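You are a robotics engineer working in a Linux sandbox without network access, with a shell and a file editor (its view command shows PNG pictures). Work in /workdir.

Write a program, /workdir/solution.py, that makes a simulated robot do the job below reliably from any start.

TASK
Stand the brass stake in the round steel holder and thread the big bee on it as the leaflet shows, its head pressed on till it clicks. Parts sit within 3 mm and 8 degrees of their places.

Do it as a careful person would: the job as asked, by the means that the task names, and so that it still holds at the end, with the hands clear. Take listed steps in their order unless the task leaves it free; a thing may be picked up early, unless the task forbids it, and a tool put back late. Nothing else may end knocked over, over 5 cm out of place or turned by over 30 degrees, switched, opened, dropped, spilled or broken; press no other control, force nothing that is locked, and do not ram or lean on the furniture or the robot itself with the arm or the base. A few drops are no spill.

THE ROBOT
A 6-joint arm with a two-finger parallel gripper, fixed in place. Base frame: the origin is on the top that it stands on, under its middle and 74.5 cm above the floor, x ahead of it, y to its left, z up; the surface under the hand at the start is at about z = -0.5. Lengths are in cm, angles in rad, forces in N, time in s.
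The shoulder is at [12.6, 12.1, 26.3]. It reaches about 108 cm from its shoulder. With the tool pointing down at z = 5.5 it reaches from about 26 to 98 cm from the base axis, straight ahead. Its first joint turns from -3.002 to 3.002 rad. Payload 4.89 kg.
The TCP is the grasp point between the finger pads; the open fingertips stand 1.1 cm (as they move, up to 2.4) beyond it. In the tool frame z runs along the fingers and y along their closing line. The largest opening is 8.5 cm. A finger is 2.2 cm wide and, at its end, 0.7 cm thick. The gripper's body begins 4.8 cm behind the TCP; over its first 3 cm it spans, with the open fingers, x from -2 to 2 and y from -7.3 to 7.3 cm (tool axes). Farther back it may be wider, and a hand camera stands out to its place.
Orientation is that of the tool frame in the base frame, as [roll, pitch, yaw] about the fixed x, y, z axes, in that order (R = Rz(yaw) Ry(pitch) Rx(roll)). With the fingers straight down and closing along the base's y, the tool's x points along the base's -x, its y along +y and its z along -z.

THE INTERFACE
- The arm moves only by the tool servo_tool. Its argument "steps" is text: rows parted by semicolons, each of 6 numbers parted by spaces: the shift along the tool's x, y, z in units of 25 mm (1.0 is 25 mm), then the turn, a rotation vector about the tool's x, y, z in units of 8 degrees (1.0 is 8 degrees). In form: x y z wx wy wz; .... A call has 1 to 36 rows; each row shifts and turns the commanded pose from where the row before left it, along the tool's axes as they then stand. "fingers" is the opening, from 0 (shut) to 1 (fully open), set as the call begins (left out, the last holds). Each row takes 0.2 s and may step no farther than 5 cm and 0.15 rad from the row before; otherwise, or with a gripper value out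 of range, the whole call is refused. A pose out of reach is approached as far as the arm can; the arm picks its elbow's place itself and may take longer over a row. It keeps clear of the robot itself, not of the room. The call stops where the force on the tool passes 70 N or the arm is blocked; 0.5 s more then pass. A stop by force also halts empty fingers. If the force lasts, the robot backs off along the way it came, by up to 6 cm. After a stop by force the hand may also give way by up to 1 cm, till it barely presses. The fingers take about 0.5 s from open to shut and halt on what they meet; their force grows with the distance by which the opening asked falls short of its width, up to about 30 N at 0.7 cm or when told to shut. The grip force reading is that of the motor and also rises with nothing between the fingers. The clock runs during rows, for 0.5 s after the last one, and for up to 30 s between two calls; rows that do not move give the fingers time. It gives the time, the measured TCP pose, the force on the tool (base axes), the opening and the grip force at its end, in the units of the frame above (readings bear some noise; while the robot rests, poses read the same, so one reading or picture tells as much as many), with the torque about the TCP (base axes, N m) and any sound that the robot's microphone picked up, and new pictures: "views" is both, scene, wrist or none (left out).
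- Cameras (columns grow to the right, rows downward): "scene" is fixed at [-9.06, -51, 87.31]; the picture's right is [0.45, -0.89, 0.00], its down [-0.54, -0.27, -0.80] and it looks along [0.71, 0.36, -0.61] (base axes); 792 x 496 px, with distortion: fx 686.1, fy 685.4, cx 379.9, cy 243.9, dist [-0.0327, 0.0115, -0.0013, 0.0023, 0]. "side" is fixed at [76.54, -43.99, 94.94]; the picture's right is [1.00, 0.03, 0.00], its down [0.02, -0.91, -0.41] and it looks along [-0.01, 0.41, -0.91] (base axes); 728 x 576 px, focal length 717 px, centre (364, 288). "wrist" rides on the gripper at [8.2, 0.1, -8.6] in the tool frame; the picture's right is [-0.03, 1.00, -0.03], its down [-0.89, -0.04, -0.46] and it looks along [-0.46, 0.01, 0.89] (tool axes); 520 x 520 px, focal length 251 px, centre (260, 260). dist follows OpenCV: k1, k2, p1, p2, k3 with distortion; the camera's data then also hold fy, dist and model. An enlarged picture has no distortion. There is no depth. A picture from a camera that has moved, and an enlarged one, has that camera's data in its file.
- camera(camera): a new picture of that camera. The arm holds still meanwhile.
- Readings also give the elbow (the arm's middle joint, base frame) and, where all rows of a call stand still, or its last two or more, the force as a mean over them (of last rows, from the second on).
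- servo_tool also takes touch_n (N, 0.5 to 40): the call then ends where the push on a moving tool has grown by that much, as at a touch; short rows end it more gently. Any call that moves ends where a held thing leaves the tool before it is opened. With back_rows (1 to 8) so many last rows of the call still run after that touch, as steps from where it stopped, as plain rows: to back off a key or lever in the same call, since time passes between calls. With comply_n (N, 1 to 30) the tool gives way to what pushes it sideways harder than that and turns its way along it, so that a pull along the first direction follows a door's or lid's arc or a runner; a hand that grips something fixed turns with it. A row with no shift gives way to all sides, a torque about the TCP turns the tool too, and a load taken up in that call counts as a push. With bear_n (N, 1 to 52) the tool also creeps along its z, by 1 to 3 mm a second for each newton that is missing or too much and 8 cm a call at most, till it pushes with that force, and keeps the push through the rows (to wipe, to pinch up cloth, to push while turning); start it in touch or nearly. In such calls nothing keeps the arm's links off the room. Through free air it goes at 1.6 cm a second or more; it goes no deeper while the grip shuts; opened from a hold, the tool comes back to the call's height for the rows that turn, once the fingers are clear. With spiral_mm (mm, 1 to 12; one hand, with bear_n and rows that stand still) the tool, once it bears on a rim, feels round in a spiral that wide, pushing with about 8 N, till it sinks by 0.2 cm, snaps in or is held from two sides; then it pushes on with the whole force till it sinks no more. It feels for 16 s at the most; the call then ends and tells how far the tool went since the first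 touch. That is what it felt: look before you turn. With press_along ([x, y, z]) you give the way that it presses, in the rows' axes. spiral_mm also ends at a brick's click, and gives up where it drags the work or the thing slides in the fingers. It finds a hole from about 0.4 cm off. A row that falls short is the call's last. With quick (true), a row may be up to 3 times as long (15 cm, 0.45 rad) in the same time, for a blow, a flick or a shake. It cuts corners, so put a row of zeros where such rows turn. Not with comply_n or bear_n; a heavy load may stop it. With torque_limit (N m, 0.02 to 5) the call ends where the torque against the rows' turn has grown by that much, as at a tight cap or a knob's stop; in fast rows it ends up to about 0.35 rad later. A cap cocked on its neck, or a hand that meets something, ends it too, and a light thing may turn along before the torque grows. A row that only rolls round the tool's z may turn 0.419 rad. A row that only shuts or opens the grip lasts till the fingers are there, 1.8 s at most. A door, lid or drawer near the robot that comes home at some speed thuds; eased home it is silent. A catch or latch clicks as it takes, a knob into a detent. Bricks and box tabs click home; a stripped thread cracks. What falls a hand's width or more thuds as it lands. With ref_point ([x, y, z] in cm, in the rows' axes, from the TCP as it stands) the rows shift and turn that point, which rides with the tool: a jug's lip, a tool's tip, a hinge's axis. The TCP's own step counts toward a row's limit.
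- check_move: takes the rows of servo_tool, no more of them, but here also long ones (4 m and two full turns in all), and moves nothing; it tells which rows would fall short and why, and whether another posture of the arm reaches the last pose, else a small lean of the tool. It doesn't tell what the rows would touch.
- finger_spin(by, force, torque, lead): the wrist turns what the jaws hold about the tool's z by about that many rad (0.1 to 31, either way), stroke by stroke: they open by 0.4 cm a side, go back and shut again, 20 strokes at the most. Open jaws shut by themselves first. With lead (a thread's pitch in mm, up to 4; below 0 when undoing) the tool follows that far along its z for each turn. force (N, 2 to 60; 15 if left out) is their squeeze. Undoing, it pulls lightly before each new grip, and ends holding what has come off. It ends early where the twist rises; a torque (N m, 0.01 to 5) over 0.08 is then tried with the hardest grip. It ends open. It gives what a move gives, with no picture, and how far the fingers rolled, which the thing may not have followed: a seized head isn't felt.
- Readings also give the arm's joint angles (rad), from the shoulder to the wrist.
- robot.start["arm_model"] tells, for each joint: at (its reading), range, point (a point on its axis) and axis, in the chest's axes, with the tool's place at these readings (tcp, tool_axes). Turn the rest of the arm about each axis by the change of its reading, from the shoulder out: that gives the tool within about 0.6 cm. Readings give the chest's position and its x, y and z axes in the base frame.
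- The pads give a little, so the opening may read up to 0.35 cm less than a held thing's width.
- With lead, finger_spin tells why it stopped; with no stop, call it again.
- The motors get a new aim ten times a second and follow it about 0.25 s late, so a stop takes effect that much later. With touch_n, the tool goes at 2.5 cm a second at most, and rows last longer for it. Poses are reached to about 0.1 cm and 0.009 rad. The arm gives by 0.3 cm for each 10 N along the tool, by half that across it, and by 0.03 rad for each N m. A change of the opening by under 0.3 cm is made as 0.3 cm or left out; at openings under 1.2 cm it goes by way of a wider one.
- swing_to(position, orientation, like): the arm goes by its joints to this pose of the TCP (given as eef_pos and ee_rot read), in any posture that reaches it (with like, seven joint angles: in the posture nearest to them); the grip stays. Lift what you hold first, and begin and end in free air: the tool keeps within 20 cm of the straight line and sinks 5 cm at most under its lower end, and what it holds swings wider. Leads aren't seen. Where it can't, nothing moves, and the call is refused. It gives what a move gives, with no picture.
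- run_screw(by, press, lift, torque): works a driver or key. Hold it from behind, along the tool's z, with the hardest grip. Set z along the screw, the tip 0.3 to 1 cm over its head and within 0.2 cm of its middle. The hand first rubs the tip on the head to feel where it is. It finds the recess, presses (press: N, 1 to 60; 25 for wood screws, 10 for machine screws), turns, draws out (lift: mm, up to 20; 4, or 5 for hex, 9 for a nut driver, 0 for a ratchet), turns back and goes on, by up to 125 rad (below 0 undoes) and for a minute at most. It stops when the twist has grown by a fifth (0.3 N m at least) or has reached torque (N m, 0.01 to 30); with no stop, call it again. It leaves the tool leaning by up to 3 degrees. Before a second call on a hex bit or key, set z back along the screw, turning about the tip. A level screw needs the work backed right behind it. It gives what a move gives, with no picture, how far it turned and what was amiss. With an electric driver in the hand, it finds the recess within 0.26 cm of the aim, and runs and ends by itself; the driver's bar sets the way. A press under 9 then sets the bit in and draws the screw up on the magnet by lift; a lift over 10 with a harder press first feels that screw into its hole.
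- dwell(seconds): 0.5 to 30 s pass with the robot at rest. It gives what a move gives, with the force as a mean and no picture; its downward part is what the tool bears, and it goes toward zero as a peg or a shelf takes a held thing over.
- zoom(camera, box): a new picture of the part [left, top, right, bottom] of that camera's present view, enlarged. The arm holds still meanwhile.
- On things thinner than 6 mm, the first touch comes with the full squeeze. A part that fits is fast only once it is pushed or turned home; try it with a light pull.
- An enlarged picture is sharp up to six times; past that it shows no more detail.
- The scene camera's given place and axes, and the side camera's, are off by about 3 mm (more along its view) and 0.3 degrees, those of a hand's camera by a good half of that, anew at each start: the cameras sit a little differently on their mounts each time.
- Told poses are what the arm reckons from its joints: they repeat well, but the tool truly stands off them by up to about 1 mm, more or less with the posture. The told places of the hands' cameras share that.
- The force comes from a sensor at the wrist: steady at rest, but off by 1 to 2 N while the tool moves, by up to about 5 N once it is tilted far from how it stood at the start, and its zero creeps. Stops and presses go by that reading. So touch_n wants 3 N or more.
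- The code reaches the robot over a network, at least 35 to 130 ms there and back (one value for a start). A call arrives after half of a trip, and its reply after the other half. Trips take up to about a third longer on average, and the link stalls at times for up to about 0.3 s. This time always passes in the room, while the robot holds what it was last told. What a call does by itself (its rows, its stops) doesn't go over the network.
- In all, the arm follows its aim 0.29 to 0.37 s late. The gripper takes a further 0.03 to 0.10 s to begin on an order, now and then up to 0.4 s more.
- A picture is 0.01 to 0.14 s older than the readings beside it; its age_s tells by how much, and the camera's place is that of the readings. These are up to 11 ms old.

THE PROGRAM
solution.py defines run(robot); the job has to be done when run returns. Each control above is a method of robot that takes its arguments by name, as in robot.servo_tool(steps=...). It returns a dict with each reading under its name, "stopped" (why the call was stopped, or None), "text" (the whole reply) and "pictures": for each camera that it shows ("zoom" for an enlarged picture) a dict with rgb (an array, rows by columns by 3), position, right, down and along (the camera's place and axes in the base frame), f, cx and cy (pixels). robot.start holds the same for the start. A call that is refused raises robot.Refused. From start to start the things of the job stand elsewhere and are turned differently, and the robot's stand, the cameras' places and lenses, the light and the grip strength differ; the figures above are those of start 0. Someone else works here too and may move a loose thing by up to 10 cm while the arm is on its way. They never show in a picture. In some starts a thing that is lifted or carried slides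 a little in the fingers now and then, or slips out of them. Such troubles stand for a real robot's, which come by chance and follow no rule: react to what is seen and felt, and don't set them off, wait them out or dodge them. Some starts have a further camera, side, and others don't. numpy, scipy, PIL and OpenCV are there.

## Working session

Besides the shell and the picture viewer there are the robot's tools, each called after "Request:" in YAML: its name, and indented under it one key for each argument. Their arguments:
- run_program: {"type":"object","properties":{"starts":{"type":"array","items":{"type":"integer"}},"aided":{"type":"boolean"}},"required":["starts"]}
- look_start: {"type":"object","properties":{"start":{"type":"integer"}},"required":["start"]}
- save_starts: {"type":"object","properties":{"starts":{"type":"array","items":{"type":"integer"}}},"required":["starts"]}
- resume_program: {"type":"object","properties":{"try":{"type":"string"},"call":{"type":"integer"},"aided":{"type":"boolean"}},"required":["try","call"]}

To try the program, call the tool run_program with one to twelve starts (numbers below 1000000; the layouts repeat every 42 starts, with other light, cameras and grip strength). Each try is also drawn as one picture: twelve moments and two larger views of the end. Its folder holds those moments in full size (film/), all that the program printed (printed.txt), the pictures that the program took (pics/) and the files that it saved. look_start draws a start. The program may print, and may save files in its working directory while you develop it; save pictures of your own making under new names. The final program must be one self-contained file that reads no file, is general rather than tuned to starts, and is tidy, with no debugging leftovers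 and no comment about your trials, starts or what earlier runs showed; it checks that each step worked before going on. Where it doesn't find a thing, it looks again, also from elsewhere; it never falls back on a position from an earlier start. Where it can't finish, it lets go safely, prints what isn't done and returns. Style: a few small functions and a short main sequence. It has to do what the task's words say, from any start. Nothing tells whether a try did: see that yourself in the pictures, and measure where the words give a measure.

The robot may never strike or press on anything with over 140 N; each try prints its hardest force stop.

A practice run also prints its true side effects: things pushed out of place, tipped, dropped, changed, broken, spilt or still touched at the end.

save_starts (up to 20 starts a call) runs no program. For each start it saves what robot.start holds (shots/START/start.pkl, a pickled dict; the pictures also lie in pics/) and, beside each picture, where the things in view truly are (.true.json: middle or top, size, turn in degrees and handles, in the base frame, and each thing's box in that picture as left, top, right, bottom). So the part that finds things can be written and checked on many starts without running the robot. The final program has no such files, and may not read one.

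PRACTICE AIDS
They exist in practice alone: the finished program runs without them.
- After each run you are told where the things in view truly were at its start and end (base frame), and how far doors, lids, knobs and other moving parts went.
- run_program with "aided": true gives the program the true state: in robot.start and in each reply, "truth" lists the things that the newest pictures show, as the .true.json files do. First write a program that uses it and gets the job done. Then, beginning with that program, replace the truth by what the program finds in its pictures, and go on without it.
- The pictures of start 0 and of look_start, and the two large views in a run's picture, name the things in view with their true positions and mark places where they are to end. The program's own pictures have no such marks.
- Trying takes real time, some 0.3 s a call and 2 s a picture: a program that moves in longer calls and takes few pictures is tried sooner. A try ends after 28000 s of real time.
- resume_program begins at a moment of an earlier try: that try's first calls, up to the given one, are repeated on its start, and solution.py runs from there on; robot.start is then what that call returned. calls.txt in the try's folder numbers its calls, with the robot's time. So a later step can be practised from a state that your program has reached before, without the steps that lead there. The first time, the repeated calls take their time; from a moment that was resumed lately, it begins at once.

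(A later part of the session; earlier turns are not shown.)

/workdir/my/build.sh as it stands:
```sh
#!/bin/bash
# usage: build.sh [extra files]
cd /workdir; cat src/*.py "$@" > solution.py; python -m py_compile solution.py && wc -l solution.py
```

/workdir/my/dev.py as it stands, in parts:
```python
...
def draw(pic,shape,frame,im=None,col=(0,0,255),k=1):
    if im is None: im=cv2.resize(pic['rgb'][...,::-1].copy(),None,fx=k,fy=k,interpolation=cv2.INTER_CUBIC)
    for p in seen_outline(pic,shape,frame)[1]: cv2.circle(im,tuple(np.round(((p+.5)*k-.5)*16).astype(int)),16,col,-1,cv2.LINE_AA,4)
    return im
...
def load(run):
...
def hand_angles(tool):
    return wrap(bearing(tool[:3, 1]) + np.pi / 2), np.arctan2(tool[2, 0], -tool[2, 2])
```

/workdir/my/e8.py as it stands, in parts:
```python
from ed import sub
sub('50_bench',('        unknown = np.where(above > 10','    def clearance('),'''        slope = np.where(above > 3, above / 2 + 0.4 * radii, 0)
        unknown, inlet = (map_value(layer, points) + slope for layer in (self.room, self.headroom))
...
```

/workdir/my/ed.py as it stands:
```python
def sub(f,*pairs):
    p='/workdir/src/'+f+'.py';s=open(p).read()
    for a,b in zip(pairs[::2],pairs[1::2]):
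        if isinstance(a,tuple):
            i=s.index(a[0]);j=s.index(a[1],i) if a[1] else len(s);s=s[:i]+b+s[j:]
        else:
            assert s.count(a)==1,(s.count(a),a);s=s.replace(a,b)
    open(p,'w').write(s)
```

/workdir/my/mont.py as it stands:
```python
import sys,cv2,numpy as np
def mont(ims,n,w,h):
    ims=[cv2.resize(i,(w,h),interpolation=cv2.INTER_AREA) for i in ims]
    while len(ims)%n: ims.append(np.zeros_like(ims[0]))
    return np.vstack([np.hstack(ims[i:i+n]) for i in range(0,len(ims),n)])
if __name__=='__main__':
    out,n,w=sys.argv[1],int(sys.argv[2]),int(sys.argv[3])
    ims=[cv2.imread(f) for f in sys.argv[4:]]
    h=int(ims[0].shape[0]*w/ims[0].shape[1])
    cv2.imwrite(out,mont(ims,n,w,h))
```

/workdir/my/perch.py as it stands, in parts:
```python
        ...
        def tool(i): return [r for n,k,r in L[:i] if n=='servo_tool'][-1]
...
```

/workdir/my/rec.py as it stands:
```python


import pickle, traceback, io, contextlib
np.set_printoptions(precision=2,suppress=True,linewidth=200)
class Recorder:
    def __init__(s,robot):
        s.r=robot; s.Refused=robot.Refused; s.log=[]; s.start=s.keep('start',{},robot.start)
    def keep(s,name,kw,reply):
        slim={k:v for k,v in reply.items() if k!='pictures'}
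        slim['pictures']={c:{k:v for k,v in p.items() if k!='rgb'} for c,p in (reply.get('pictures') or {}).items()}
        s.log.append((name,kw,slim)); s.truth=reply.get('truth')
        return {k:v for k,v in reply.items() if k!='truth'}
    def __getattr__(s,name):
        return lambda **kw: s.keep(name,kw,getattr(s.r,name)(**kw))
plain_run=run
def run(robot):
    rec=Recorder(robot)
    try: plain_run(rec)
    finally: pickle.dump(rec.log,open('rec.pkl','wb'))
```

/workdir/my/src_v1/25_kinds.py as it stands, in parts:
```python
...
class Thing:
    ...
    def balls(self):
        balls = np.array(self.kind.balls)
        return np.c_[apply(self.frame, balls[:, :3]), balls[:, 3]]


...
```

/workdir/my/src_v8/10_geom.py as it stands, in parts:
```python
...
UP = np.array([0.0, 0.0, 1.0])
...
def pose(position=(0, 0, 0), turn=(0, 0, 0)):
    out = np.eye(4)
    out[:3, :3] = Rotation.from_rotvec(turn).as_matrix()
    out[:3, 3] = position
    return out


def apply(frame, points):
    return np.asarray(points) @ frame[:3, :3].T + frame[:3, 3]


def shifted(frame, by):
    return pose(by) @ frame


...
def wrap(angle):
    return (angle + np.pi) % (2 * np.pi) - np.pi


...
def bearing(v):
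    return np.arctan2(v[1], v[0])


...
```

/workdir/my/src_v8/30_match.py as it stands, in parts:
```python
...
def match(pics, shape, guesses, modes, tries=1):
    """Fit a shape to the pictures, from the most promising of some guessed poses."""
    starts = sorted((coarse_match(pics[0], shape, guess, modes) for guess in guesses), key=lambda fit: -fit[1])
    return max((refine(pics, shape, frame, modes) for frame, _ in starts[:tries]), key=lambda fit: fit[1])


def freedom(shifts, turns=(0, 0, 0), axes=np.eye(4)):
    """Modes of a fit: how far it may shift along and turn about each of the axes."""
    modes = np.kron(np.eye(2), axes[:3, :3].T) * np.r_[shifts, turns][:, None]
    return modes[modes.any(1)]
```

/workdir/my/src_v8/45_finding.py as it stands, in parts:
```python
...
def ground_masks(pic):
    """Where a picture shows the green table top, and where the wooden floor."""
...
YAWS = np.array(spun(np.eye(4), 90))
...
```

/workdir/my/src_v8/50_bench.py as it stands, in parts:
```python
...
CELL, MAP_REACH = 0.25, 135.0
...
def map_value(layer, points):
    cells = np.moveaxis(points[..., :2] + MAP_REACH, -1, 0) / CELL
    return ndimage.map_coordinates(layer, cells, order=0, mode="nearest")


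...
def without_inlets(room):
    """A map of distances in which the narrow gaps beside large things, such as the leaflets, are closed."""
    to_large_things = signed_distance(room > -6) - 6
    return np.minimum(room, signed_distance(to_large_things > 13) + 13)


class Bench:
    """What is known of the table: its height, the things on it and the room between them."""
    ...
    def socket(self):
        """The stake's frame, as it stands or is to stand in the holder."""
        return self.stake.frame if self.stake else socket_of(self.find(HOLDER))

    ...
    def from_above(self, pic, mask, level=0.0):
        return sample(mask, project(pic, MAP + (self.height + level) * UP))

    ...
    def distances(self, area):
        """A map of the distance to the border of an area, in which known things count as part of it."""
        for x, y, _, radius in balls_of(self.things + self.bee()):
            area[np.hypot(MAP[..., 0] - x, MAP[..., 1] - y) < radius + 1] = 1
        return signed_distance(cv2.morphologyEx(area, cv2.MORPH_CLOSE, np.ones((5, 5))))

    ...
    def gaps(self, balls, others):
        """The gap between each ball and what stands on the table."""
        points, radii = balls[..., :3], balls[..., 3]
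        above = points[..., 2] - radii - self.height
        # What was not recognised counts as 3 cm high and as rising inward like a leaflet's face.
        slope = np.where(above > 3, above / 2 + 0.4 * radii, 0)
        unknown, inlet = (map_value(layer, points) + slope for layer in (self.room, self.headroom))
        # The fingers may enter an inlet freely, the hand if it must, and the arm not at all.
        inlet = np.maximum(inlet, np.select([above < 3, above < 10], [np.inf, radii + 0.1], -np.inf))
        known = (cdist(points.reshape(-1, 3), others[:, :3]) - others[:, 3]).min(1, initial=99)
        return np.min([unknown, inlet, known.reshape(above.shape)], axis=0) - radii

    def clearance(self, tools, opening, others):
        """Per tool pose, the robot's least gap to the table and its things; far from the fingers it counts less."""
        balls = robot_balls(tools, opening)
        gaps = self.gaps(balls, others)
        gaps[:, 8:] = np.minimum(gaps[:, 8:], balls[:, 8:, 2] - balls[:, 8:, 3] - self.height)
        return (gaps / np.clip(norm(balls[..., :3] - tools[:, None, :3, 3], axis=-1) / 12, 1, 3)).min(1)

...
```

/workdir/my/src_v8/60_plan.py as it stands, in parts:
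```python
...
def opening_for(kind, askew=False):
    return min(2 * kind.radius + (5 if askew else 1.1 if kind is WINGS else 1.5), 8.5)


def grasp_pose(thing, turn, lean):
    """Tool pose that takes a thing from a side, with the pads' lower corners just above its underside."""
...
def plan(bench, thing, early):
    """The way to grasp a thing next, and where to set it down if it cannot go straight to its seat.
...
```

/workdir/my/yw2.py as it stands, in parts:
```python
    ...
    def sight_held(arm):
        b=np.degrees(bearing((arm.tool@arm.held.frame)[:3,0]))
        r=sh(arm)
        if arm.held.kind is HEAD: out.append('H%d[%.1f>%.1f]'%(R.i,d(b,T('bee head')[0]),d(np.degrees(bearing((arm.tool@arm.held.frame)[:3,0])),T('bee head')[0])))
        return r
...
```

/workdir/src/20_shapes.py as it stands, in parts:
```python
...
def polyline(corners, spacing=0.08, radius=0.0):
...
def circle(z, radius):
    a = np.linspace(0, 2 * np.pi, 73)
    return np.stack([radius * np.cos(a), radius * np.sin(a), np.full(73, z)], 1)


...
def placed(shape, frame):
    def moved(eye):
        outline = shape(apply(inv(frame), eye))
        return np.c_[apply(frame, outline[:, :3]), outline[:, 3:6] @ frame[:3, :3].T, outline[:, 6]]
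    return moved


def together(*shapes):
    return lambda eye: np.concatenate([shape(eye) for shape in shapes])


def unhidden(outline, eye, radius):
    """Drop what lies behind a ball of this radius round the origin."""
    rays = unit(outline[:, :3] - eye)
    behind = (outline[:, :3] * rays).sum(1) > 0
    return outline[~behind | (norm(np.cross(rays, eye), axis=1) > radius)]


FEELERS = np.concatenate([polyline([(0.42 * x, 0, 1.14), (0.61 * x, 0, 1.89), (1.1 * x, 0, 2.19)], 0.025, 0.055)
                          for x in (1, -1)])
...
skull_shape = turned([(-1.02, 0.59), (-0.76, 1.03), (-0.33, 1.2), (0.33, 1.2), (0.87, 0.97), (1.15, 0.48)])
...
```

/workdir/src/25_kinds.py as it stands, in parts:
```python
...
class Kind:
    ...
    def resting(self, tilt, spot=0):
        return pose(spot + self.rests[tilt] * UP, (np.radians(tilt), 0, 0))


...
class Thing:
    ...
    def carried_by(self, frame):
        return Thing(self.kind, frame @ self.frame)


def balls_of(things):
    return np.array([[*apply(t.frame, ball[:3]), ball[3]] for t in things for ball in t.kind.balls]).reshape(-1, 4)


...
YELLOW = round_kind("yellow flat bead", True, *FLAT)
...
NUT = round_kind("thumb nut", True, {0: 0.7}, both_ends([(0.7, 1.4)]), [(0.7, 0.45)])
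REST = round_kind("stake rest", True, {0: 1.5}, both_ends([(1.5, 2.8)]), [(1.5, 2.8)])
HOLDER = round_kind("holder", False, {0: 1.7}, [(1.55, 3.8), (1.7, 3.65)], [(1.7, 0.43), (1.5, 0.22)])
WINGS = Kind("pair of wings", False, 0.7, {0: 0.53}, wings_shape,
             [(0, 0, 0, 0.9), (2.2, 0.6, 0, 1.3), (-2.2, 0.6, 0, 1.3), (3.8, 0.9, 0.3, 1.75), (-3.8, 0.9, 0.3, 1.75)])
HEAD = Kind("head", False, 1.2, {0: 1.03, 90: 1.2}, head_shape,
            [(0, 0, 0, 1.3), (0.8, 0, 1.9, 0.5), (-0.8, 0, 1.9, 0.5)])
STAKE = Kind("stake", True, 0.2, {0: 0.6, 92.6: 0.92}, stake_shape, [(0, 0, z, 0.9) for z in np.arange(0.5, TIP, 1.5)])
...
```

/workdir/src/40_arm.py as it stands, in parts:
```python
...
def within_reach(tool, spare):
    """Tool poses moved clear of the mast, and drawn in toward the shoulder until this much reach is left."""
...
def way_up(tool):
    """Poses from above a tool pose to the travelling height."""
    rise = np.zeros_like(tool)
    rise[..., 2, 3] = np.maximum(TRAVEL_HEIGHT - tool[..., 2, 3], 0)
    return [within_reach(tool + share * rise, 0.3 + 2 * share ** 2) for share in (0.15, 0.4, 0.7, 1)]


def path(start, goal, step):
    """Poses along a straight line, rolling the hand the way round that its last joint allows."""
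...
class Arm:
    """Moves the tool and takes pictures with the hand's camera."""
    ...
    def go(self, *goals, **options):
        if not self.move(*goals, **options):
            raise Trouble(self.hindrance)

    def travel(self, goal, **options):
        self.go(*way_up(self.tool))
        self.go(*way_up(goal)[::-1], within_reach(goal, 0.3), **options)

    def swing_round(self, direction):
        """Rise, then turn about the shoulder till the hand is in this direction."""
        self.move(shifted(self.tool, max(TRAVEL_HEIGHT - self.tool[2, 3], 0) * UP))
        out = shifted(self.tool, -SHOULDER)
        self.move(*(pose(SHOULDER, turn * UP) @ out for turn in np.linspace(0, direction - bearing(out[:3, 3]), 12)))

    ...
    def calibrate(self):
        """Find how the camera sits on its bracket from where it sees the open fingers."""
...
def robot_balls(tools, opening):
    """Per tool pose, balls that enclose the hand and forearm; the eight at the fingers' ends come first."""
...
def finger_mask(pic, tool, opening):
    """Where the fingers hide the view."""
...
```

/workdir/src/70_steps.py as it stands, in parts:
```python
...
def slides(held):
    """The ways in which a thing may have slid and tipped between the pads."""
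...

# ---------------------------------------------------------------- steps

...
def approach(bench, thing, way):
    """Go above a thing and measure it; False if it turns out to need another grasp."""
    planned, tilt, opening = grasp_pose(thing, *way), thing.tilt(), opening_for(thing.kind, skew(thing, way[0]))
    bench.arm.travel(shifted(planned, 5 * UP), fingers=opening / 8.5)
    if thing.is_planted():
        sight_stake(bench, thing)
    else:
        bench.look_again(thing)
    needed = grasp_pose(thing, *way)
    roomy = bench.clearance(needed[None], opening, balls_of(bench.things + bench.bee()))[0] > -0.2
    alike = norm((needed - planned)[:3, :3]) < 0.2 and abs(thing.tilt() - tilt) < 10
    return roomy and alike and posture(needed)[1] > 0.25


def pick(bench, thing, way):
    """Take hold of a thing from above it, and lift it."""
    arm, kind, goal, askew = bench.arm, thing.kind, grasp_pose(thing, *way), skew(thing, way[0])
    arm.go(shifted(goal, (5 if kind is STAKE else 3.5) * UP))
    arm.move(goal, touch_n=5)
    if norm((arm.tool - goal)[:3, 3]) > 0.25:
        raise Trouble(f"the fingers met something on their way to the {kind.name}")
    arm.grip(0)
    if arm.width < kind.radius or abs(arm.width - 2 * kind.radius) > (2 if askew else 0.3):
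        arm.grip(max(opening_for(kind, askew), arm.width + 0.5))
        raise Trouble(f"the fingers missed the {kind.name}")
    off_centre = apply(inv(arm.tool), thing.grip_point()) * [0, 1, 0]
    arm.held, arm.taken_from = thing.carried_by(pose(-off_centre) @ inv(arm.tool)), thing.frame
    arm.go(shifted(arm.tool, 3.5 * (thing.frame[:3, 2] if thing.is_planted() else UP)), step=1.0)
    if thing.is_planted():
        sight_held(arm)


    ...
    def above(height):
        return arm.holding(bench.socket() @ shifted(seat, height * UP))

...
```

```bash
cd /workdir/my; cat > ht.py <<'EOF'
"""held head test: yaw error after sight_held from wrong guesses"""
from dev import *
import dev,multiprocessing as mp
D=pickle.load(open('hh.pkl','rb'))
def mk(o):
    arm=Arm.__new__(Arm);arm.camera_error=np.zeros(3);q=[]
    def look(*a):
        pic,f=q.pop(0);pic=dict(pic,rgb=cv2.imread(f)[...,::-1].copy())
        pic['position']=pic['position']-arm.tool[:3,:3]@arm.camera_error
        arm.last=dict(pic,fingers=finger_mask(pic,arm.tool,arm.width));return arm.last
    arm.look=look;arm.grip=lambda *a:None;arm.tool=o['caltool'];arm.width=8.5;q+=o['cal'];arm.calibrate()
    arm.tool,arm.width=o['tool'],o['w']
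    return arm,q
def one(o):
    arm,q=mk(o);t=o['t'];errs=[];ims=[]
    for e in (0,8,-8,25,-25):
        F=pose(np.array(t['centre'])-.62*UP,np.radians(t['yaw']+e)*UP);H=inv(arm.tool)@F;H[1,3]=0
        arm.held=Thing(HEAD,H);q.append((o['pic'],o['file']));ok=sight_held(arm)
        errs.append((np.degrees(bearing((arm.tool@arm.held.frame)[:3,0]))-t['yaw']+90)%180-90 if ok else np.nan)
        if e==8: im=cv2.resize(draw(arm.last,head_shape,arm.tool@arm.held.frame)[40:400,80:440],(330,330))
    return '%s %d tilt %d lean %.0f'%(o['run'],o['i'],t['tilt'],np.degrees(hand_angles(arm.tool)[1])),np.array(errs),im
if __name__=='__main__':
    R=mp.Pool(2).map(one,D)
    for n,(a,e,im) in enumerate(R):
        if '-q' not in sys.argv or not abs(e).max()<2: print(n,a,e.round(1))
    E=np.array([r[1] for r in R]);print('rms',np.sqrt(np.nanmean(E**2,0)).round(2))
    order=np.argsort(-abs(E[:,1]))[:8]
    cv2.imwrite('o.png',np.vstack([np.hstack([R[i][2] for i in order[k:k+4]]) for k in (0,4)]));print(order)
EOF
time python ht.py
```

```text
0 030_start112 214 tilt 2 lean 1 [-0.   0.8 -6.4  6.4  0. ]
1 030_start113 404 tilt 2 lean 1 [  2.6   2.5   2.5   8.8 -35.5]
2 030_start114 216 tilt 1 lean 1 [-0.3 -0.3 -0.3  4.8 -1.4]
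3 030_start115 255 tilt 2 lean 1 [-0.7 -0.7 -0.7 32.3 -0.7]
4 030_start116 217 tilt 2 lean 0 [-0.9  6.8 -1.   6.9 -6.7]
5 030_start117 254 tilt 3 lean 8 [ -1.8  -1.7  -3.1  26.6 -24.8]
6 030_start118 228 tilt 2 lean 2 [-1.  -0.9  0.2 20.  -8.7]
7 030_start119 230 tilt 2 lean 8 [  1.7   2.9  -1.9  24.  -21.9]
8 030_start120 276 tilt 2 lean 2 [-0.6 -0.6 -0.6  3.6 -2.9]
9 030_start121 274 tilt 4 lean -1 [  7.5   7.5   7.5   7.7 -19.4]
10 030_start122 227 tilt 2 lean 1 [ -1.1   4.5   1.5   5.5 -12.9]
11 030_start132 269 tilt 2 lean 2 [-2.6 -1.7 -2.2 21.8  nan]
12 031_start109 227 tilt 2 lean 8 [-0.8  2.5 -0.7 24.  -0.5]
13 031_start113 274 tilt 3 lean 2 [-1.6 -1.6 -4.5  8.9 -4.5]
14 031_start123 213 tilt 1 lean -0 [-0.4 -0.4 -0.4 25.  -5.4]
15 031_start124 215 tilt 2 lean 2 [-4.1 -4.4 -3.9  8.  -7.2]
16 031_start125 308 tilt 1 lean 20 [  0.4   0.4   0.4   nan -28.8]
17 031_start137 216 tilt 2 lean 1 [ -0.9  -0.9  -5.2  15.5 -16.4]
18 031_start139 215 tilt 1 lean 1 [-1.6 -1.6 -1.5  2.2 -7.4]
19 031_start140 248 tilt 2 lean 1 [ -3.4  -3.3  -3.4  16.  -36.8]
20 031_start141 215 tilt 3 lean 2 [-1.4 -1.3 -6.4 17.  -6.4]
21 031_start201 251 tilt 2 lean 11 [ -2.1   0.5   0.5  40.5 -17.6]
22 032_start202 287 tilt 2 lean 8 [ 2.1  5.6 -2.7 24.9 -5.9]
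23 032_start209 232 tilt 2 lean 19 [  2.    2.    0.8   2.  -24.6]
24 045_start202 230 tilt 2 lean 9 [  0.1   0.1   0.1  21.6 -18. ]
25 045_start209 249 tilt 2 lean 18 [  0.5  -0.1  -0.1   nan -13.6]
26 045_start217 222 tilt 1 lean 29 [  0.5   0.5   0.5  23.1 -25.8]
27 045_start231 308 tilt 5 lean -28 [ -0.4  -0.3  -6.6  12.8 -19.3]
28 045_start237 251 tilt 1 lean 19 [ -0.2   2.8  -0.3   2.9 -15. ]
29 045_start244 279 tilt 4 lean 8 [ -1.1   1.1  -1.   21.5 -10.2]
30 045_start251 292 tilt 3 lean 19 [ 0.6  0.7  0.3 29.  -4.3]
31 045_start259 345 tilt 2 lean 27 [ 0.1  0.1  0.1 18.8 -7.5]
32 047_start300 300 tilt 2 lean 1 [ 0.4  0.7  0.4  0.7 -4.4]
33 047_start301 228 tilt 3 lean 34 [ -0.3  -0.3  -0.3  16.1 -22.4]
34 047_start302 389 tilt 1 lean 1 [-1.  -0.9 -0.9 -1.  -1. ]
35 047_start303 301 tilt 1 lean 10 [-0.1 -0.2 -0.1  3.4 -0.2]
36 047_start304 298 tilt 2 lean 12 [-0.3 -0.3 -0.3 30.6 -0.3]
37 047_start305 210 tilt 1 lean 1 [-3.8 -3.8 -3.7 19.9 -4.5]
38 047_start306 198 tilt 3 lean 2 [ 4.4  4.5  4.4  7.7 -5. ]
39 047_start307 257 tilt 2 lean 1 [ -0.8  -0.8  -0.8   1.2 -16. ]
40 047_start308 239 tilt 2 lean 0 [ 0.4 -1.3 -1.5  0.1 -6.2]
41 047_start309 218 tilt 2 lean -2 [ -0.2  -0.   -0.   16.7 -23. ]
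42 047_start310 278 tilt 3 lean 0 [  7.    7.1   4.3   4.3 -22.8]
43 047_start311 334 tilt 3 lean -1 [  0.8   5.6   0.8   6.3 -20.1]
rms [ 2.23  2.84  2.83 17.41 15.92]
[ 9 42  4 43 22 38 10 15]
real	0m44.528s
user	1m12.195s
sys	0m2.486s
```

View /workdir/my/o.png

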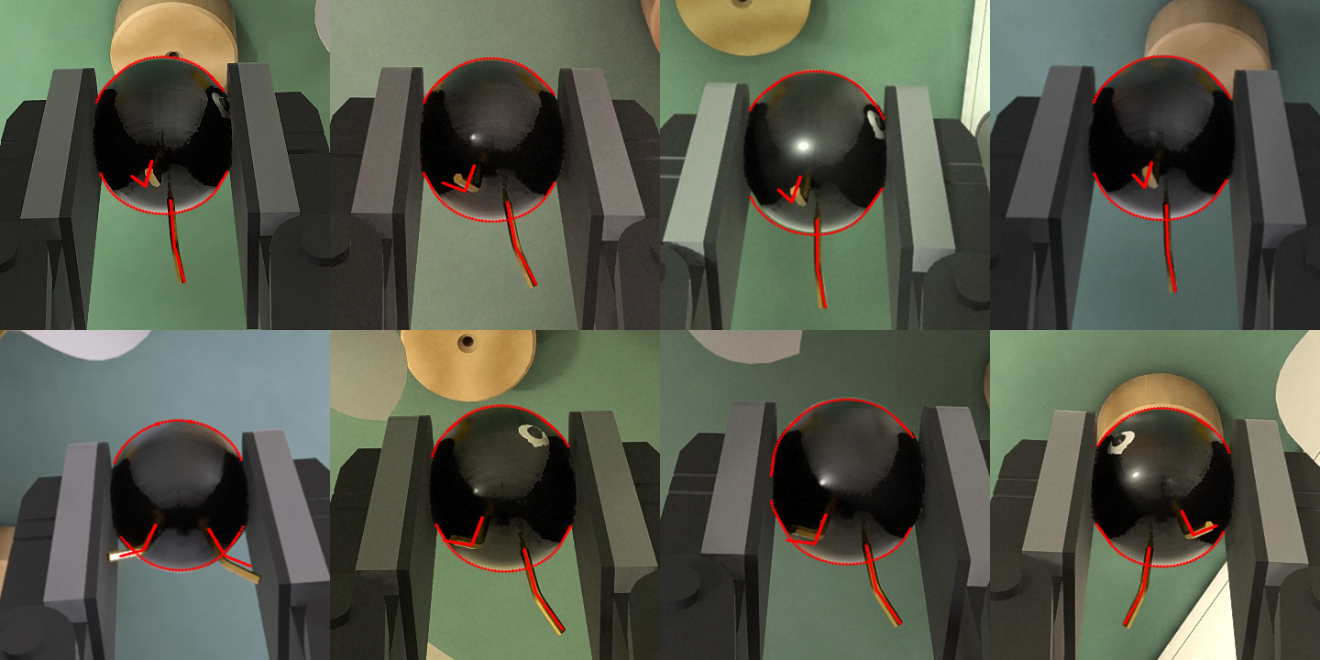

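```bash
cd /workdir/my; cp -r ../src src_v9; python - <<'EOF'
from ed import sub
sub('70_steps','''    if quality > 0.35:
        arm.held.frame = inv(arm.tool) @ seen @ inv(pivot) @ thing.frame
    return quality > 0.35
''','''    seen = seen @ inv(pivot) @ thing.frame
    if kind is HEAD:
        seen, quality = turn_by_feelers(pics, seen)
    if quality > 0.35:
        arm.held.frame = inv(arm.tool) @ seen
    return quality > 0.35
''','''def sight_held(arm):''','''def turn_by_feelers(pics, head):
    """A head's pose, turned about its own axis to where its feelers show, and how well it fits."""
    across = pose(turn=Rotation.align_vectors([pics[0]["along"]], [UP])[0].as_rotvec())
    modes = np.r_[freedom((0.2, 0.2, 0), axes=across), freedom((0, 0, 0), (0.03, 0.03, 0.1), head)]
    guesses = head @ YAWS[np.arange(-8, 9)]
    seen, quality = match(pics, feelers_shape, guesses, modes, tries=3)
    return head @ pose(turn=bearing((inv(head) @ seen)[:3, 0]) * UP), quality


def sight_held(arm):''')
sub('20_shapes','''def head_shape(eye):
    return np.concatenate([skull_shape(eye), unhidden(FEELERS, eye, 1.15)])


''','''def feelers_shape(eye):
    return unhidden(FEELERS, eye, 1.15)


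head_shape = together(skull_shape, feelers_shape)
''')
EOF
time python ht.py -q 2>&1 | grep -v Warn
```

```text
0 030_start112 214 tilt 2 lean 1 [0.4 0.4 2.4 1.1 2.3]
5 030_start117 254 tilt 3 lean 8 [-0.9 -0.9 -2.6 -1.1 -1.8]
7 030_start119 230 tilt 2 lean 8 [-2.2  1.6  1.   1.2  0.8]
10 030_start122 227 tilt 2 lean 1 [ 0.  -2.5 -2.3 -1.8  0.8]
15 031_start124 215 tilt 2 lean 2 [-2.9 -3.1 -3.1 -3.6 -2.5]
19 031_start140 248 tilt 2 lean 1 [-2.5 -2.5 -2.5 -2.8 -3.6]
21 031_start201 251 tilt 2 lean 11 [ 0.9  0.7  0.7 10.2  1. ]
25 045_start209 249 tilt 2 lean 18 [-3.9 -0.2 -0.2 -0.3 -0.5]
29 045_start244 279 tilt 4 lean 8 [-1.1 -1.9 -1.  -1.8 -2.8]
31 045_start259 345 tilt 2 lean 27 [-0.1 -0.1 -0.1 -3.4 -0.1]
33 047_start301 228 tilt 3 lean 34 [-0.3 -0.4 -0.3 -0.5  2.4]
37 047_start305 210 tilt 1 lean 1 [-2.2 -2.2 -2.2 -2.5 -4.4]
38 047_start306 198 tilt 3 lean 2 [3.  3.  3.  2.6 3.8]
42 047_start310 278 tilt 3 lean 0 [2.2 1.7 2.6 2.3 3.8]
rms [1.35 1.21 1.31 2.06 1.61]
[15 38 19 10 37 23 29 42]
real	0m41.625s
user	1m17.304s
sys	0m2.444s
```

View /workdir/my/o.png

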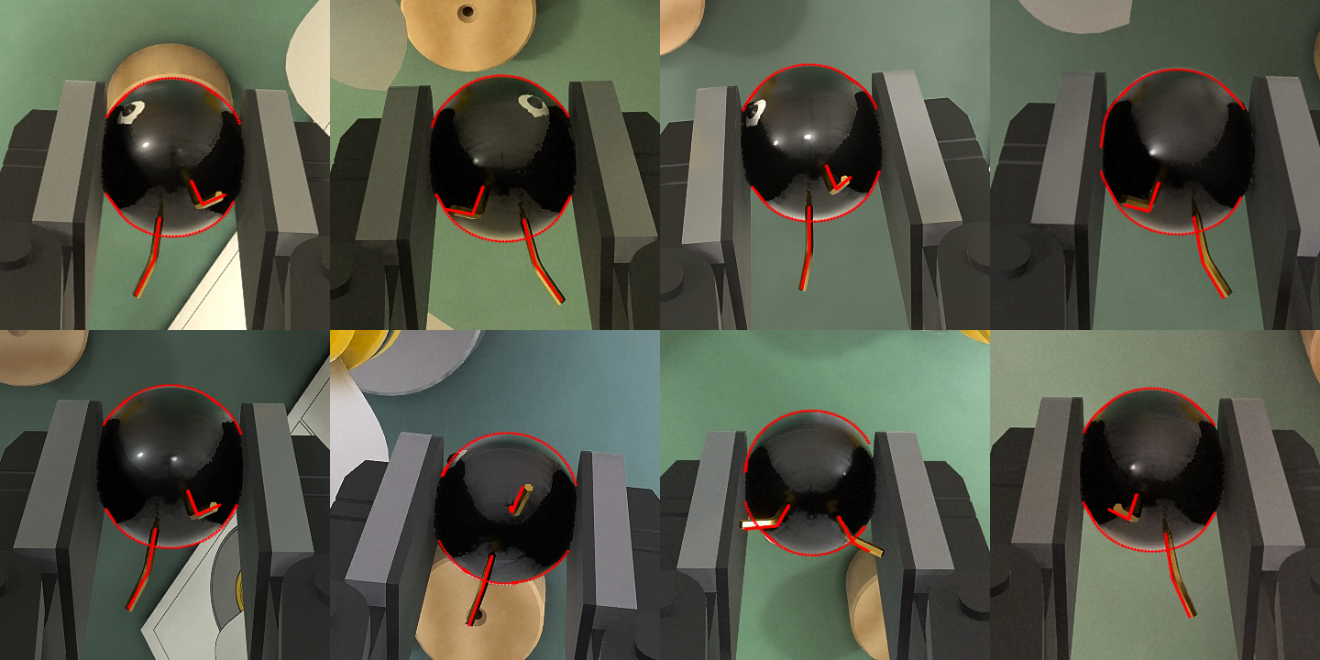

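```bash
cd /workdir/my; python - <<'EOF'
from ed import sub
sub('70_steps',('def turn_by_feelers','# ---------------------------------------------------------------- steps'),'''def turn_by_feelers(pic, head):
    """A head's pose, turned about its own axis to where its feelers show."""
    modes = np.r_[np.kron((1, 0), [0.2 * pic["right"], 0.5 * pic["down"]]), freedom((0, 0, 0), (0.03, 0.03, 0.1), head)]
    seen, quality = match([pic], feelers_shape, head @ YAWS[np.arange(-8, 9)], modes, tries=4)
    return head @ pose(turn=bearing((inv(head) @ seen)[:3, 0]) * UP) if quality > 0.35 else head


def sight_held(arm):
    """Measure how the held thing sits in the fingers, where it may have slid; False if it isn't seen."""
    kind, pivot = arm.held.kind, arm.tool @ pose(1.5 * UP)
    thing = arm.held.carried_by(arm.tool)
    pics = [arm.look(balls[:, :3], 2.8) for balls in np.array_split(balls_of([thing]), 1 + (kind is STAKE))]
    if kind is HEAD:
        thing.frame = turn_by_feelers(pics[0], thing.frame)
    shape = placed(kind.shape, inv(pivot) @ thing.frame)
    swivel = 0.25 * (kind is WINGS) * thing.frame[:3, 2]
    swivel = [np.r_[np.cross(swivel, (pivot - thing.frame)[:3, 3]), swivel]]
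    tight = freedom((0.1, 0.1, 0), (0.02, 0.03, 0.02), pivot)[[1, 0, 2, 3, 4]]
    loose = freedom((0.7, 0.1, 0.3), (0.02, 0.06, 0.02), pivot)[[0, 4, 1, 2, 3, 5]]
    in_place = match(pics, shape, [pivot], np.r_[swivel, tight])
    slid = match(pics, shape, pivot @ slides(arm.held), np.r_[loose, swivel], tries=4)
    seen, quality = slid if slid[1] > in_place[1] + 0.12 else in_place
    if quality > 0.35:
        arm.held.frame = inv(arm.tool) @ seen @ inv(pivot) @ thing.frame
    return quality > 0.35


''')
EOF
python - <<'EOF'
import pickle
D=pickle.load(open('/workdir/my/hh.pkl','rb'));print({k:type(v) for k,v in D[0]['pic'].items()})
EOF
time python ht.py -q 2>&1 | tail -n 25
```

```text
{'position': <class 'numpy.ndarray'>, 'right': <class 'numpy.ndarray'>, 'down': <class 'numpy.ndarray'>, 'along': <class 'numpy.ndarray'>, 'f': <class 'float'>, 'cx': <class 'float'>, 'cy': <class 'float'>, 'age_s': <class 'float'>}
5 030_start117 254 tilt 3 lean 8 [-2.3 -2.3 -2.3 -2.3 -2.4]
15 031_start124 215 tilt 2 lean 2 [-3.6 -3.6 -3.5 -3.4 -3.4]
19 031_start140 248 tilt 2 lean 1 [-2.7 -2.7 -2.7 -2.6 -2.9]
23 032_start209 232 tilt 2 lean 19 [2. 2. 2. 2. 2.]
32 047_start300 300 tilt 2 lean 1 [2.3 2.3 2.3 2.4 2.2]
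37 047_start305 210 tilt 1 lean 1 [-2.4 -2.4 -2.5 -2.5 -2.5]
38 047_start306 198 tilt 3 lean 2 [2.2 2.2 2.2 3.8 4.1]
40 047_start308 239 tilt 2 lean 0 [-2.  -2.  -2.  -2.1 -2. ]
42 047_start310 278 tilt 3 lean 0 [4.1 4.1 4.1 4.1 4. ]
rms [1.44 1.44 1.44 1.52 1.52]
[42 15 19 37  5 32 38 40]
real	0m44.689s
user	1m22.924s
sys	0m2.536s
```

```bash
cd /workdir/my; cat > ht2.py <<'EOF'
from ht import *
from scipy.optimize import least_squares
S=[]
for o in D:
    arm,q=mk(o);t=o['t']
    F=pose(np.array(t['centre'])-.62*UP,np.radians(t['yaw'])*UP);H=inv(arm.tool)@F;H[1,3]=0
    q.append((o['pic'],o['file']));S.append((arm.look(),arm.tool@H))
def ev(p):
    dev.FEELERS=np.concatenate([polyline([(p[0]*x,0,1.14),(p[1]*x,0,p[2]),(p[3]*x,0,p[4])],0.025,p[5]) for x in (1,-1)])
    E=[];Q=[]
    for pic,head in S:
        modes = np.r_[np.kron((1, 0), [0.2 * pic["right"], 0.5 * pic["down"]]), freedom((0, 0, 0), (0.03, 0.03, 0.1), head)]
        seen,q=match([pic],feelers_shape,head@YAWS[np.arange(-2,3)],modes,tries=2)
        E.append(np.degrees(bearing((inv(head)@seen)[:3,0])));Q.append(q)
    return np.mean(Q),np.sqrt(np.mean(np.square(E))),abs(np.array(E)).max()
p=np.array([.42,.61,1.89,1.1,2.19,.055]);b=ev(p);print(b)
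for it in range(2):
  for i,s in enumerate((.03,.02,.04,.03,.04,.005)):
    for d in (s,-s):
        q=p.copy();q[i]+=d;r=ev(q)
        if r[0]-.03*r[1]>b[0]-.03*b[1]: p,b=q,r;print(p,np.round(b,3));break
EOF
time python ht2.py
```

```text
(np.float64(0.6769108224257434), np.float64(1.392832008539872), np.float64(3.961980611121676))
[0.42 0.61 1.89 1.1  2.19 0.05] [0.702 1.467 4.076]
real	0m59.360s
user	1m21.141s
sys	0m3.092s
```

```bash
cd /workdir/my; cat > gap.py <<'EOF'
"""maps from the wide survey pictures of a run"""
from dev import *
def maps(run,lo=0,hi=None):
    L=pickle.load(open(f'/workdir/runs/{run}/rec.pkl','rb'))
    Z=sorted(glob.glob(f'/workdir/runs/{run}/pics/*_zoom.png'),key=lambda f:int(os.path.basename(f).split('_')[0]))
    zi=[i for i,e in enumerate(L) if e[0]=='zoom'];files=dict(zip(zi,Z[len(Z)-len(zi):]))
    W=[i for i in zi if i>=lo and L[i][1]['box'][2]-L[i][1]['box'][0]>500][:4]
    T={}
    for i in [0]*(lo==0)+W:
        for t in L[i][2].get('truth') or []: T[(t['name'],tuple(t['centre']))]=t
    T=list(T.values());pics=[dict(L[i][2]['pictures']['zoom'],rgb=cv2.imread(files[i])[...,::-1].copy()) for i in W]
    return L,T,pics
if __name__=='__main__':
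    L,T,pics=maps('047_start302',111)
    for t in T: print(t['name'],t['centre'],t['size'],t['yaw'])
    b=Bench(None);b.height=[t for t in T if 'holder' in t['name']][0]['centre'][2]-1.7
    free=0
    for p in pics: tb,fl=ground_masks(p);free=free|b.from_above(p,tb|fl)
    im=cv2.cvtColor(free*200,cv2.COLOR_GRAY2BGR)
    px=lambda p:(int((p[1]+MAP_REACH)/CELL),int((p[0]+MAP_REACH)/CELL))
    for t in T:
        if 'leaflet' in t['name']:
            F=pose(t['centre'],np.radians(t['yaw'])*UP);s=np.array(t['size'])/2
            cv2.polylines(im,[np.int32([px(apply(F,(a*s[0],c*s[1],0))) for a,c in((1,1),(1,-1),(-1,-1),(-1,1))])],True,(0,0,255))
        else: cv2.circle(im,px(t['centre']),3,(255,0,0),-1)
    im=cv2.resize(im[560:1080,280:800],(700,700))
    P=[cv2.resize(p['rgb'][...,::-1],(350,350)) for p in pics]
    cv2.imwrite('o.png',np.hstack([im,np.vstack([np.hstack(P[:2]),np.hstack(P[2:])])]))
EOF
python gap.py
```

```text
round steel holder [80.3, 28.7, 1.7] [7.6, 7.6, 3.4] 21.0
brass stake [80.4, 28.6, 8.6] [1.2, 1.2, 16.0] -37.0
tapered tail bead [80.4, 28.6, 8.6] [3.2, 3.2, 2.0] -32.0
flat bead [96.6, 17.1, 0.5] [3.6, 3.6, 1.1] 83.0
flat bead [75.4, 12.3, 0.5] [3.6, 3.6, 1.1] 64.0
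flat bead [62.1, 43.9, 0.5] [3.6, 3.6, 1.1] 30.0
pair of large wings [85.4, 13.9, 0.6] [10.9, 3.0, 1.3] -90.0
barrel bead [66.0, 24.4, 0.8] [2.9, 2.9, 1.6] -123.0
bee head [71.9, 19.5, 1.7] [2.4, 2.4, 3.4] 176.0
cutter die [47.1, 13.9, 2.5] [21.6, 5.6, 5.0] 5.0
guide plate [49.1, 2.5, 0.7] [21.6, 4.6, 1.4] 15.0
round punch [32.3, 4.7, 3.0] [2.5, 2.5, 5.0] 10.0
round punch [33.1, 0.2, 3.0] [1.4, 1.4, 5.0] 10.0
round punch [31.5, 9.2, 3.0] [1.9, 1.9, 5.0] 10.0
thumb nut [66.7, 8.3, 0.7] [2.8, 2.8, 1.4] 80.0
thumb nut [61.6, 20.2, 0.7] [2.8, 2.8, 1.4] 92.0
wooden stake rest [91.1, 26.0, 1.5] [5.6, 5.6, 3.0] 7.0
can strip [44.2, 24.7, 1.2] [20.6, 4.2, 0.1] 14.0
strip rest [44.2, 24.7, 0.6] [12.0, 4.8, 1.2] 14.0
bee leaflet [85.0, 53.4, 13.2] [42.0, 19.3, 26.5] 14.0
```

View /workdir/my/o.png

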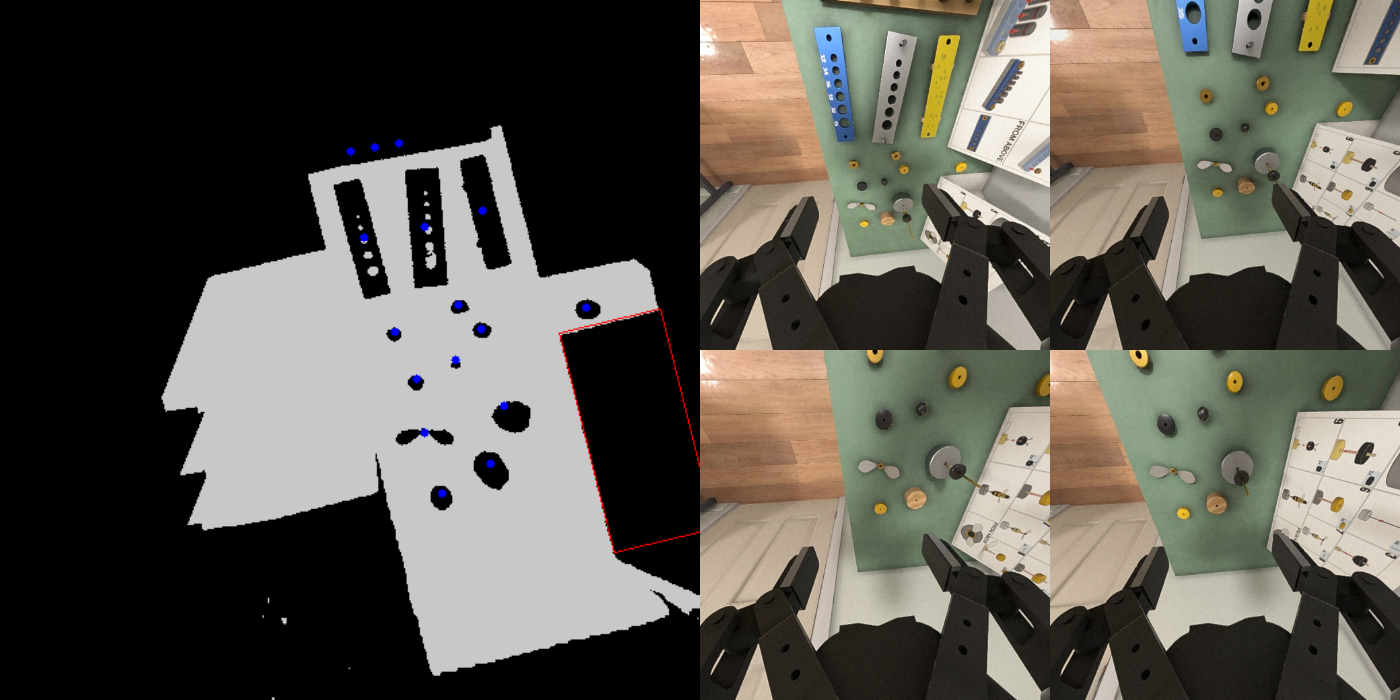

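```bash
cd /workdir/my; cat > gap2.py <<'EOF'
"""beads placed in and near the gap between the leaflets: true clearance of the planned grasps"""
from gap import *
import multiprocessing as mp
K={'round steel holder':HOLDER,'thumb nut':NUT,'wooden stake rest':REST}
def tent(t):
    F=pose(t['centre'],np.radians(t['yaw'])*UP);s=np.array(t['size'])/2
    g=np.mgrid[-1:1:85j,0:1:60j].reshape(2,-1).T
    return apply(F,np.c_[g[:,0]*s[0],-s[1]+g[:,1]*15.2,(2*g[:,1]-1)*s[2]])
def one(run):
    L,T,pics=maps(run);out=[]
    h=[t for t in T if 'holder' in t['name']][0];LF=[t for t in T if 'leaflet' in t['name']]
    if len(LF)<2: return run+' one leaflet'
    P=np.concatenate([tent(t) for t in LF]);bl=[t for t in LF if 'bee' in t['name']][0];ol=[t for t in LF if t is not bl][0]
    b=Bench(None);b.height=h['centre'][2]-1.7;free=bare=0
    for p in pics: tb,fl=ground_masks(p);free=free|b.from_above(p,tb|fl);bare=bare|b.from_above(p,tb)
    b.things=[Thing(K.get(t['name'],YELLOW),pose(t['centre'])) for t in T if t['name'] in K or 'bead' in t['name'] or 'head' in t['name']]
    b.bare,b.room=b.distances(bare),b.distances(free);b.headroom=without_inlets(b.room)
    b.stake=Thing(STAKE,b.socket())
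    F=pose(bl['centre'],np.radians(bl['yaw'])*UP);sg=np.sign(apply(inv(F),ol['centre'])[0]);w=abs(apply(inv(F),ol['centre'])[0])-42
    for dx,dy in ((3.2,2),(3.2,5.5),(6,6),(w-3.2,4)):
        spot=apply(F,(sg*(21+dx),-9.65+dy,0));spot[2]=b.height
        th=Thing(YELLOW,YELLOW.resting(0,spot));way,stop=plan(b,th,False)
        if way is None: out.append('none(%.1f)'%map_value(b.room,spot[None])[0]);continue
        g=grasp_pose(th,*way);B=robot_balls(np.array([shifted(g,z*UP) for z in (0,2,5,10)]),opening_for(YELLOW)).reshape(-1,4)
        out.append('%d/%d:%.1f'%(*np.degrees([wrap(hand_angles(g)[0]-np.radians(bl['yaw']+90)),hand_angles(g)[1]]),(cdist(B[:,:3],P).min(1)-B[:,3]).min()))
    return '%s gap %.0f  '%(run,w)+'  '.join(out)
if __name__=='__main__':
    runs=[os.path.basename(p) for a in sys.argv[1:] for p in sorted(glob.glob('/workdir/runs/'+a)) if os.path.exists(p+'/rec.pkl')]
    for l in mp.Pool(2).imap(one,runs): print(l,flush=True)
EOF
time python gap2.py '047_*'; python - <<'EOF'
from ed import sub
sub('50_bench',('        unknown, inlet = (map_value','    def clearance'),'''        unknown = map_value(self.headroom, points) + slope
        # An inlet has upright sides; the hand may enter it, but not the arm.
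        unknown = np.where(above < 10, np.maximum(unknown, map_value(self.room, points)), unknown)
        known = (cdist(points.reshape(-1, 3), others[:, :3]) - others[:, 3]).min(1, initial=99)
        return np.minimum(unknown, known.reshape(above.shape)) - radii

''')
EOF
time python gap2.py '047_*'
```

```text
047_start300 gap 9  -47/19:-0.6  153/0:-1.1  none(2.7)  -137/0:0.3
047_start301 one leaflet
047_start302 one leaflet
047_start303 one leaflet
047_start304 gap 2  -140/0:-2.0  none(-1.2)  none(-4.2)  none(-1.2)
047_start305 one leaflet
047_start306 gap 7  133/0:-1.0  none(3.2)  none(1.0)  none(3.1)
047_start307 one leaflet
047_start308 gap 8  98/0:1.4  138/-9:-1.4  none(2.1)  138/0:-1.8
047_start309 one leaflet
047_start310 gap 6  134/0:-1.9  none(2.8)  none(0.5)  none(2.9)
047_start311 one leaflet
047_start300 gap 9  103/0:1.4  none(3.5)  none(2.7)  -137/0:0.3
047_start301 one leaflet
047_start302 one leaflet
047_start303 one leaflet
047_start304 gap 2  none(-0.7)  none(-1.2)  none(-4.2)  none(-1.2)
047_start305 one leaflet
047_start306 gap 7  none(3.3)  none(3.2)  none(1.0)  none(3.1)
047_start307 one leaflet
047_start308 gap 8  108/0:1.4  none(3.2)  none(2.1)  none(3.4)
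047_start309 one leaflet
047_start310 gap 6  none(2.9)  none(2.8)  none(0.5)  none(2.9)
047_start311 one leaflet
real	0m25.784s
user	0m41.045s
sys	0m0.585s

real	0m31.475s
user	0m51.170s
sys	0m0.516s
```

```bash
cd /workdir/my; python - <<'EOF'
from ed import sub
sub('50_bench',('        unknown = map_value(self.headroom','    def clearance'),'''        unknown = map_value(self.headroom, points) + slope - radii
        # An inlet has upright sides. The arm stays out of it; the hand, being slimmer than its balls, may squeeze in.
        inlet = map_value(self.room, points) - radii
        inlet = np.select([above < 3, above < 10], [inlet, np.maximum(inlet, 0.15 * (inlet + 2))], -np.inf)
        known = (cdist(points.reshape(-1, 3), others[:, :3]) - others[:, 3]).min(1, initial=99)
        return np.minimum(np.maximum(unknown, inlet), known.reshape(above.shape) - radii)

    def is_cramped(self, thing):
        return map_value(self.headroom, balls_of([thing])).min() < 6

''')
sub('40_arm',('    def travel(','    def swing_round'),'''    def travel(self, goal, cramped=False, **options):
        """Rise, cross over and come down; into a cramped place, slowly and ready to stop at a touch."""
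        top, *descent = way_up(goal)[::-1]
        self.go(*way_up(self.tool))
        if cramped:
            self.go(top, **options)
            options = dict(touch_n=10)
        self.go(top, *descent, within_reach(goal, 0.3), **options)

''')
sub('70_steps','bench.arm.travel(shifted(planned, 5 * UP), fingers=opening / 8.5)','bench.arm.travel(shifted(planned, 5 * UP), bench.is_cramped(thing), fingers=opening / 8.5)',
'arm.go(shifted(goal, (5 if kind is STAKE else 3.5) * UP))','arm.go(shifted(goal, (5 if kind is STAKE else 3.5) * UP), touch_n=10)')
EOF
python gap2.py '047_*' | grep -v one.leaf; cd ..; my/build.sh my/rec.py
```

```text
047_start300 gap 9  103/0:1.4  132/-9:-0.5  none(2.7)  -126/-9:-0.4
047_start304 gap 2  none(-0.7)  none(-1.2)  none(-4.2)  none(-1.2)
047_start306 gap 7  133/0:-1.0  none(3.2)  none(1.0)  none(3.1)
047_start308 gap 8  108/0:1.4  138/-9:-1.4  none(2.1)  -141/0:-0.8
047_start310 gap 6  -126/0:-1.6  none(2.8)  none(0.5)  none(2.9)
1367 solution.py
```

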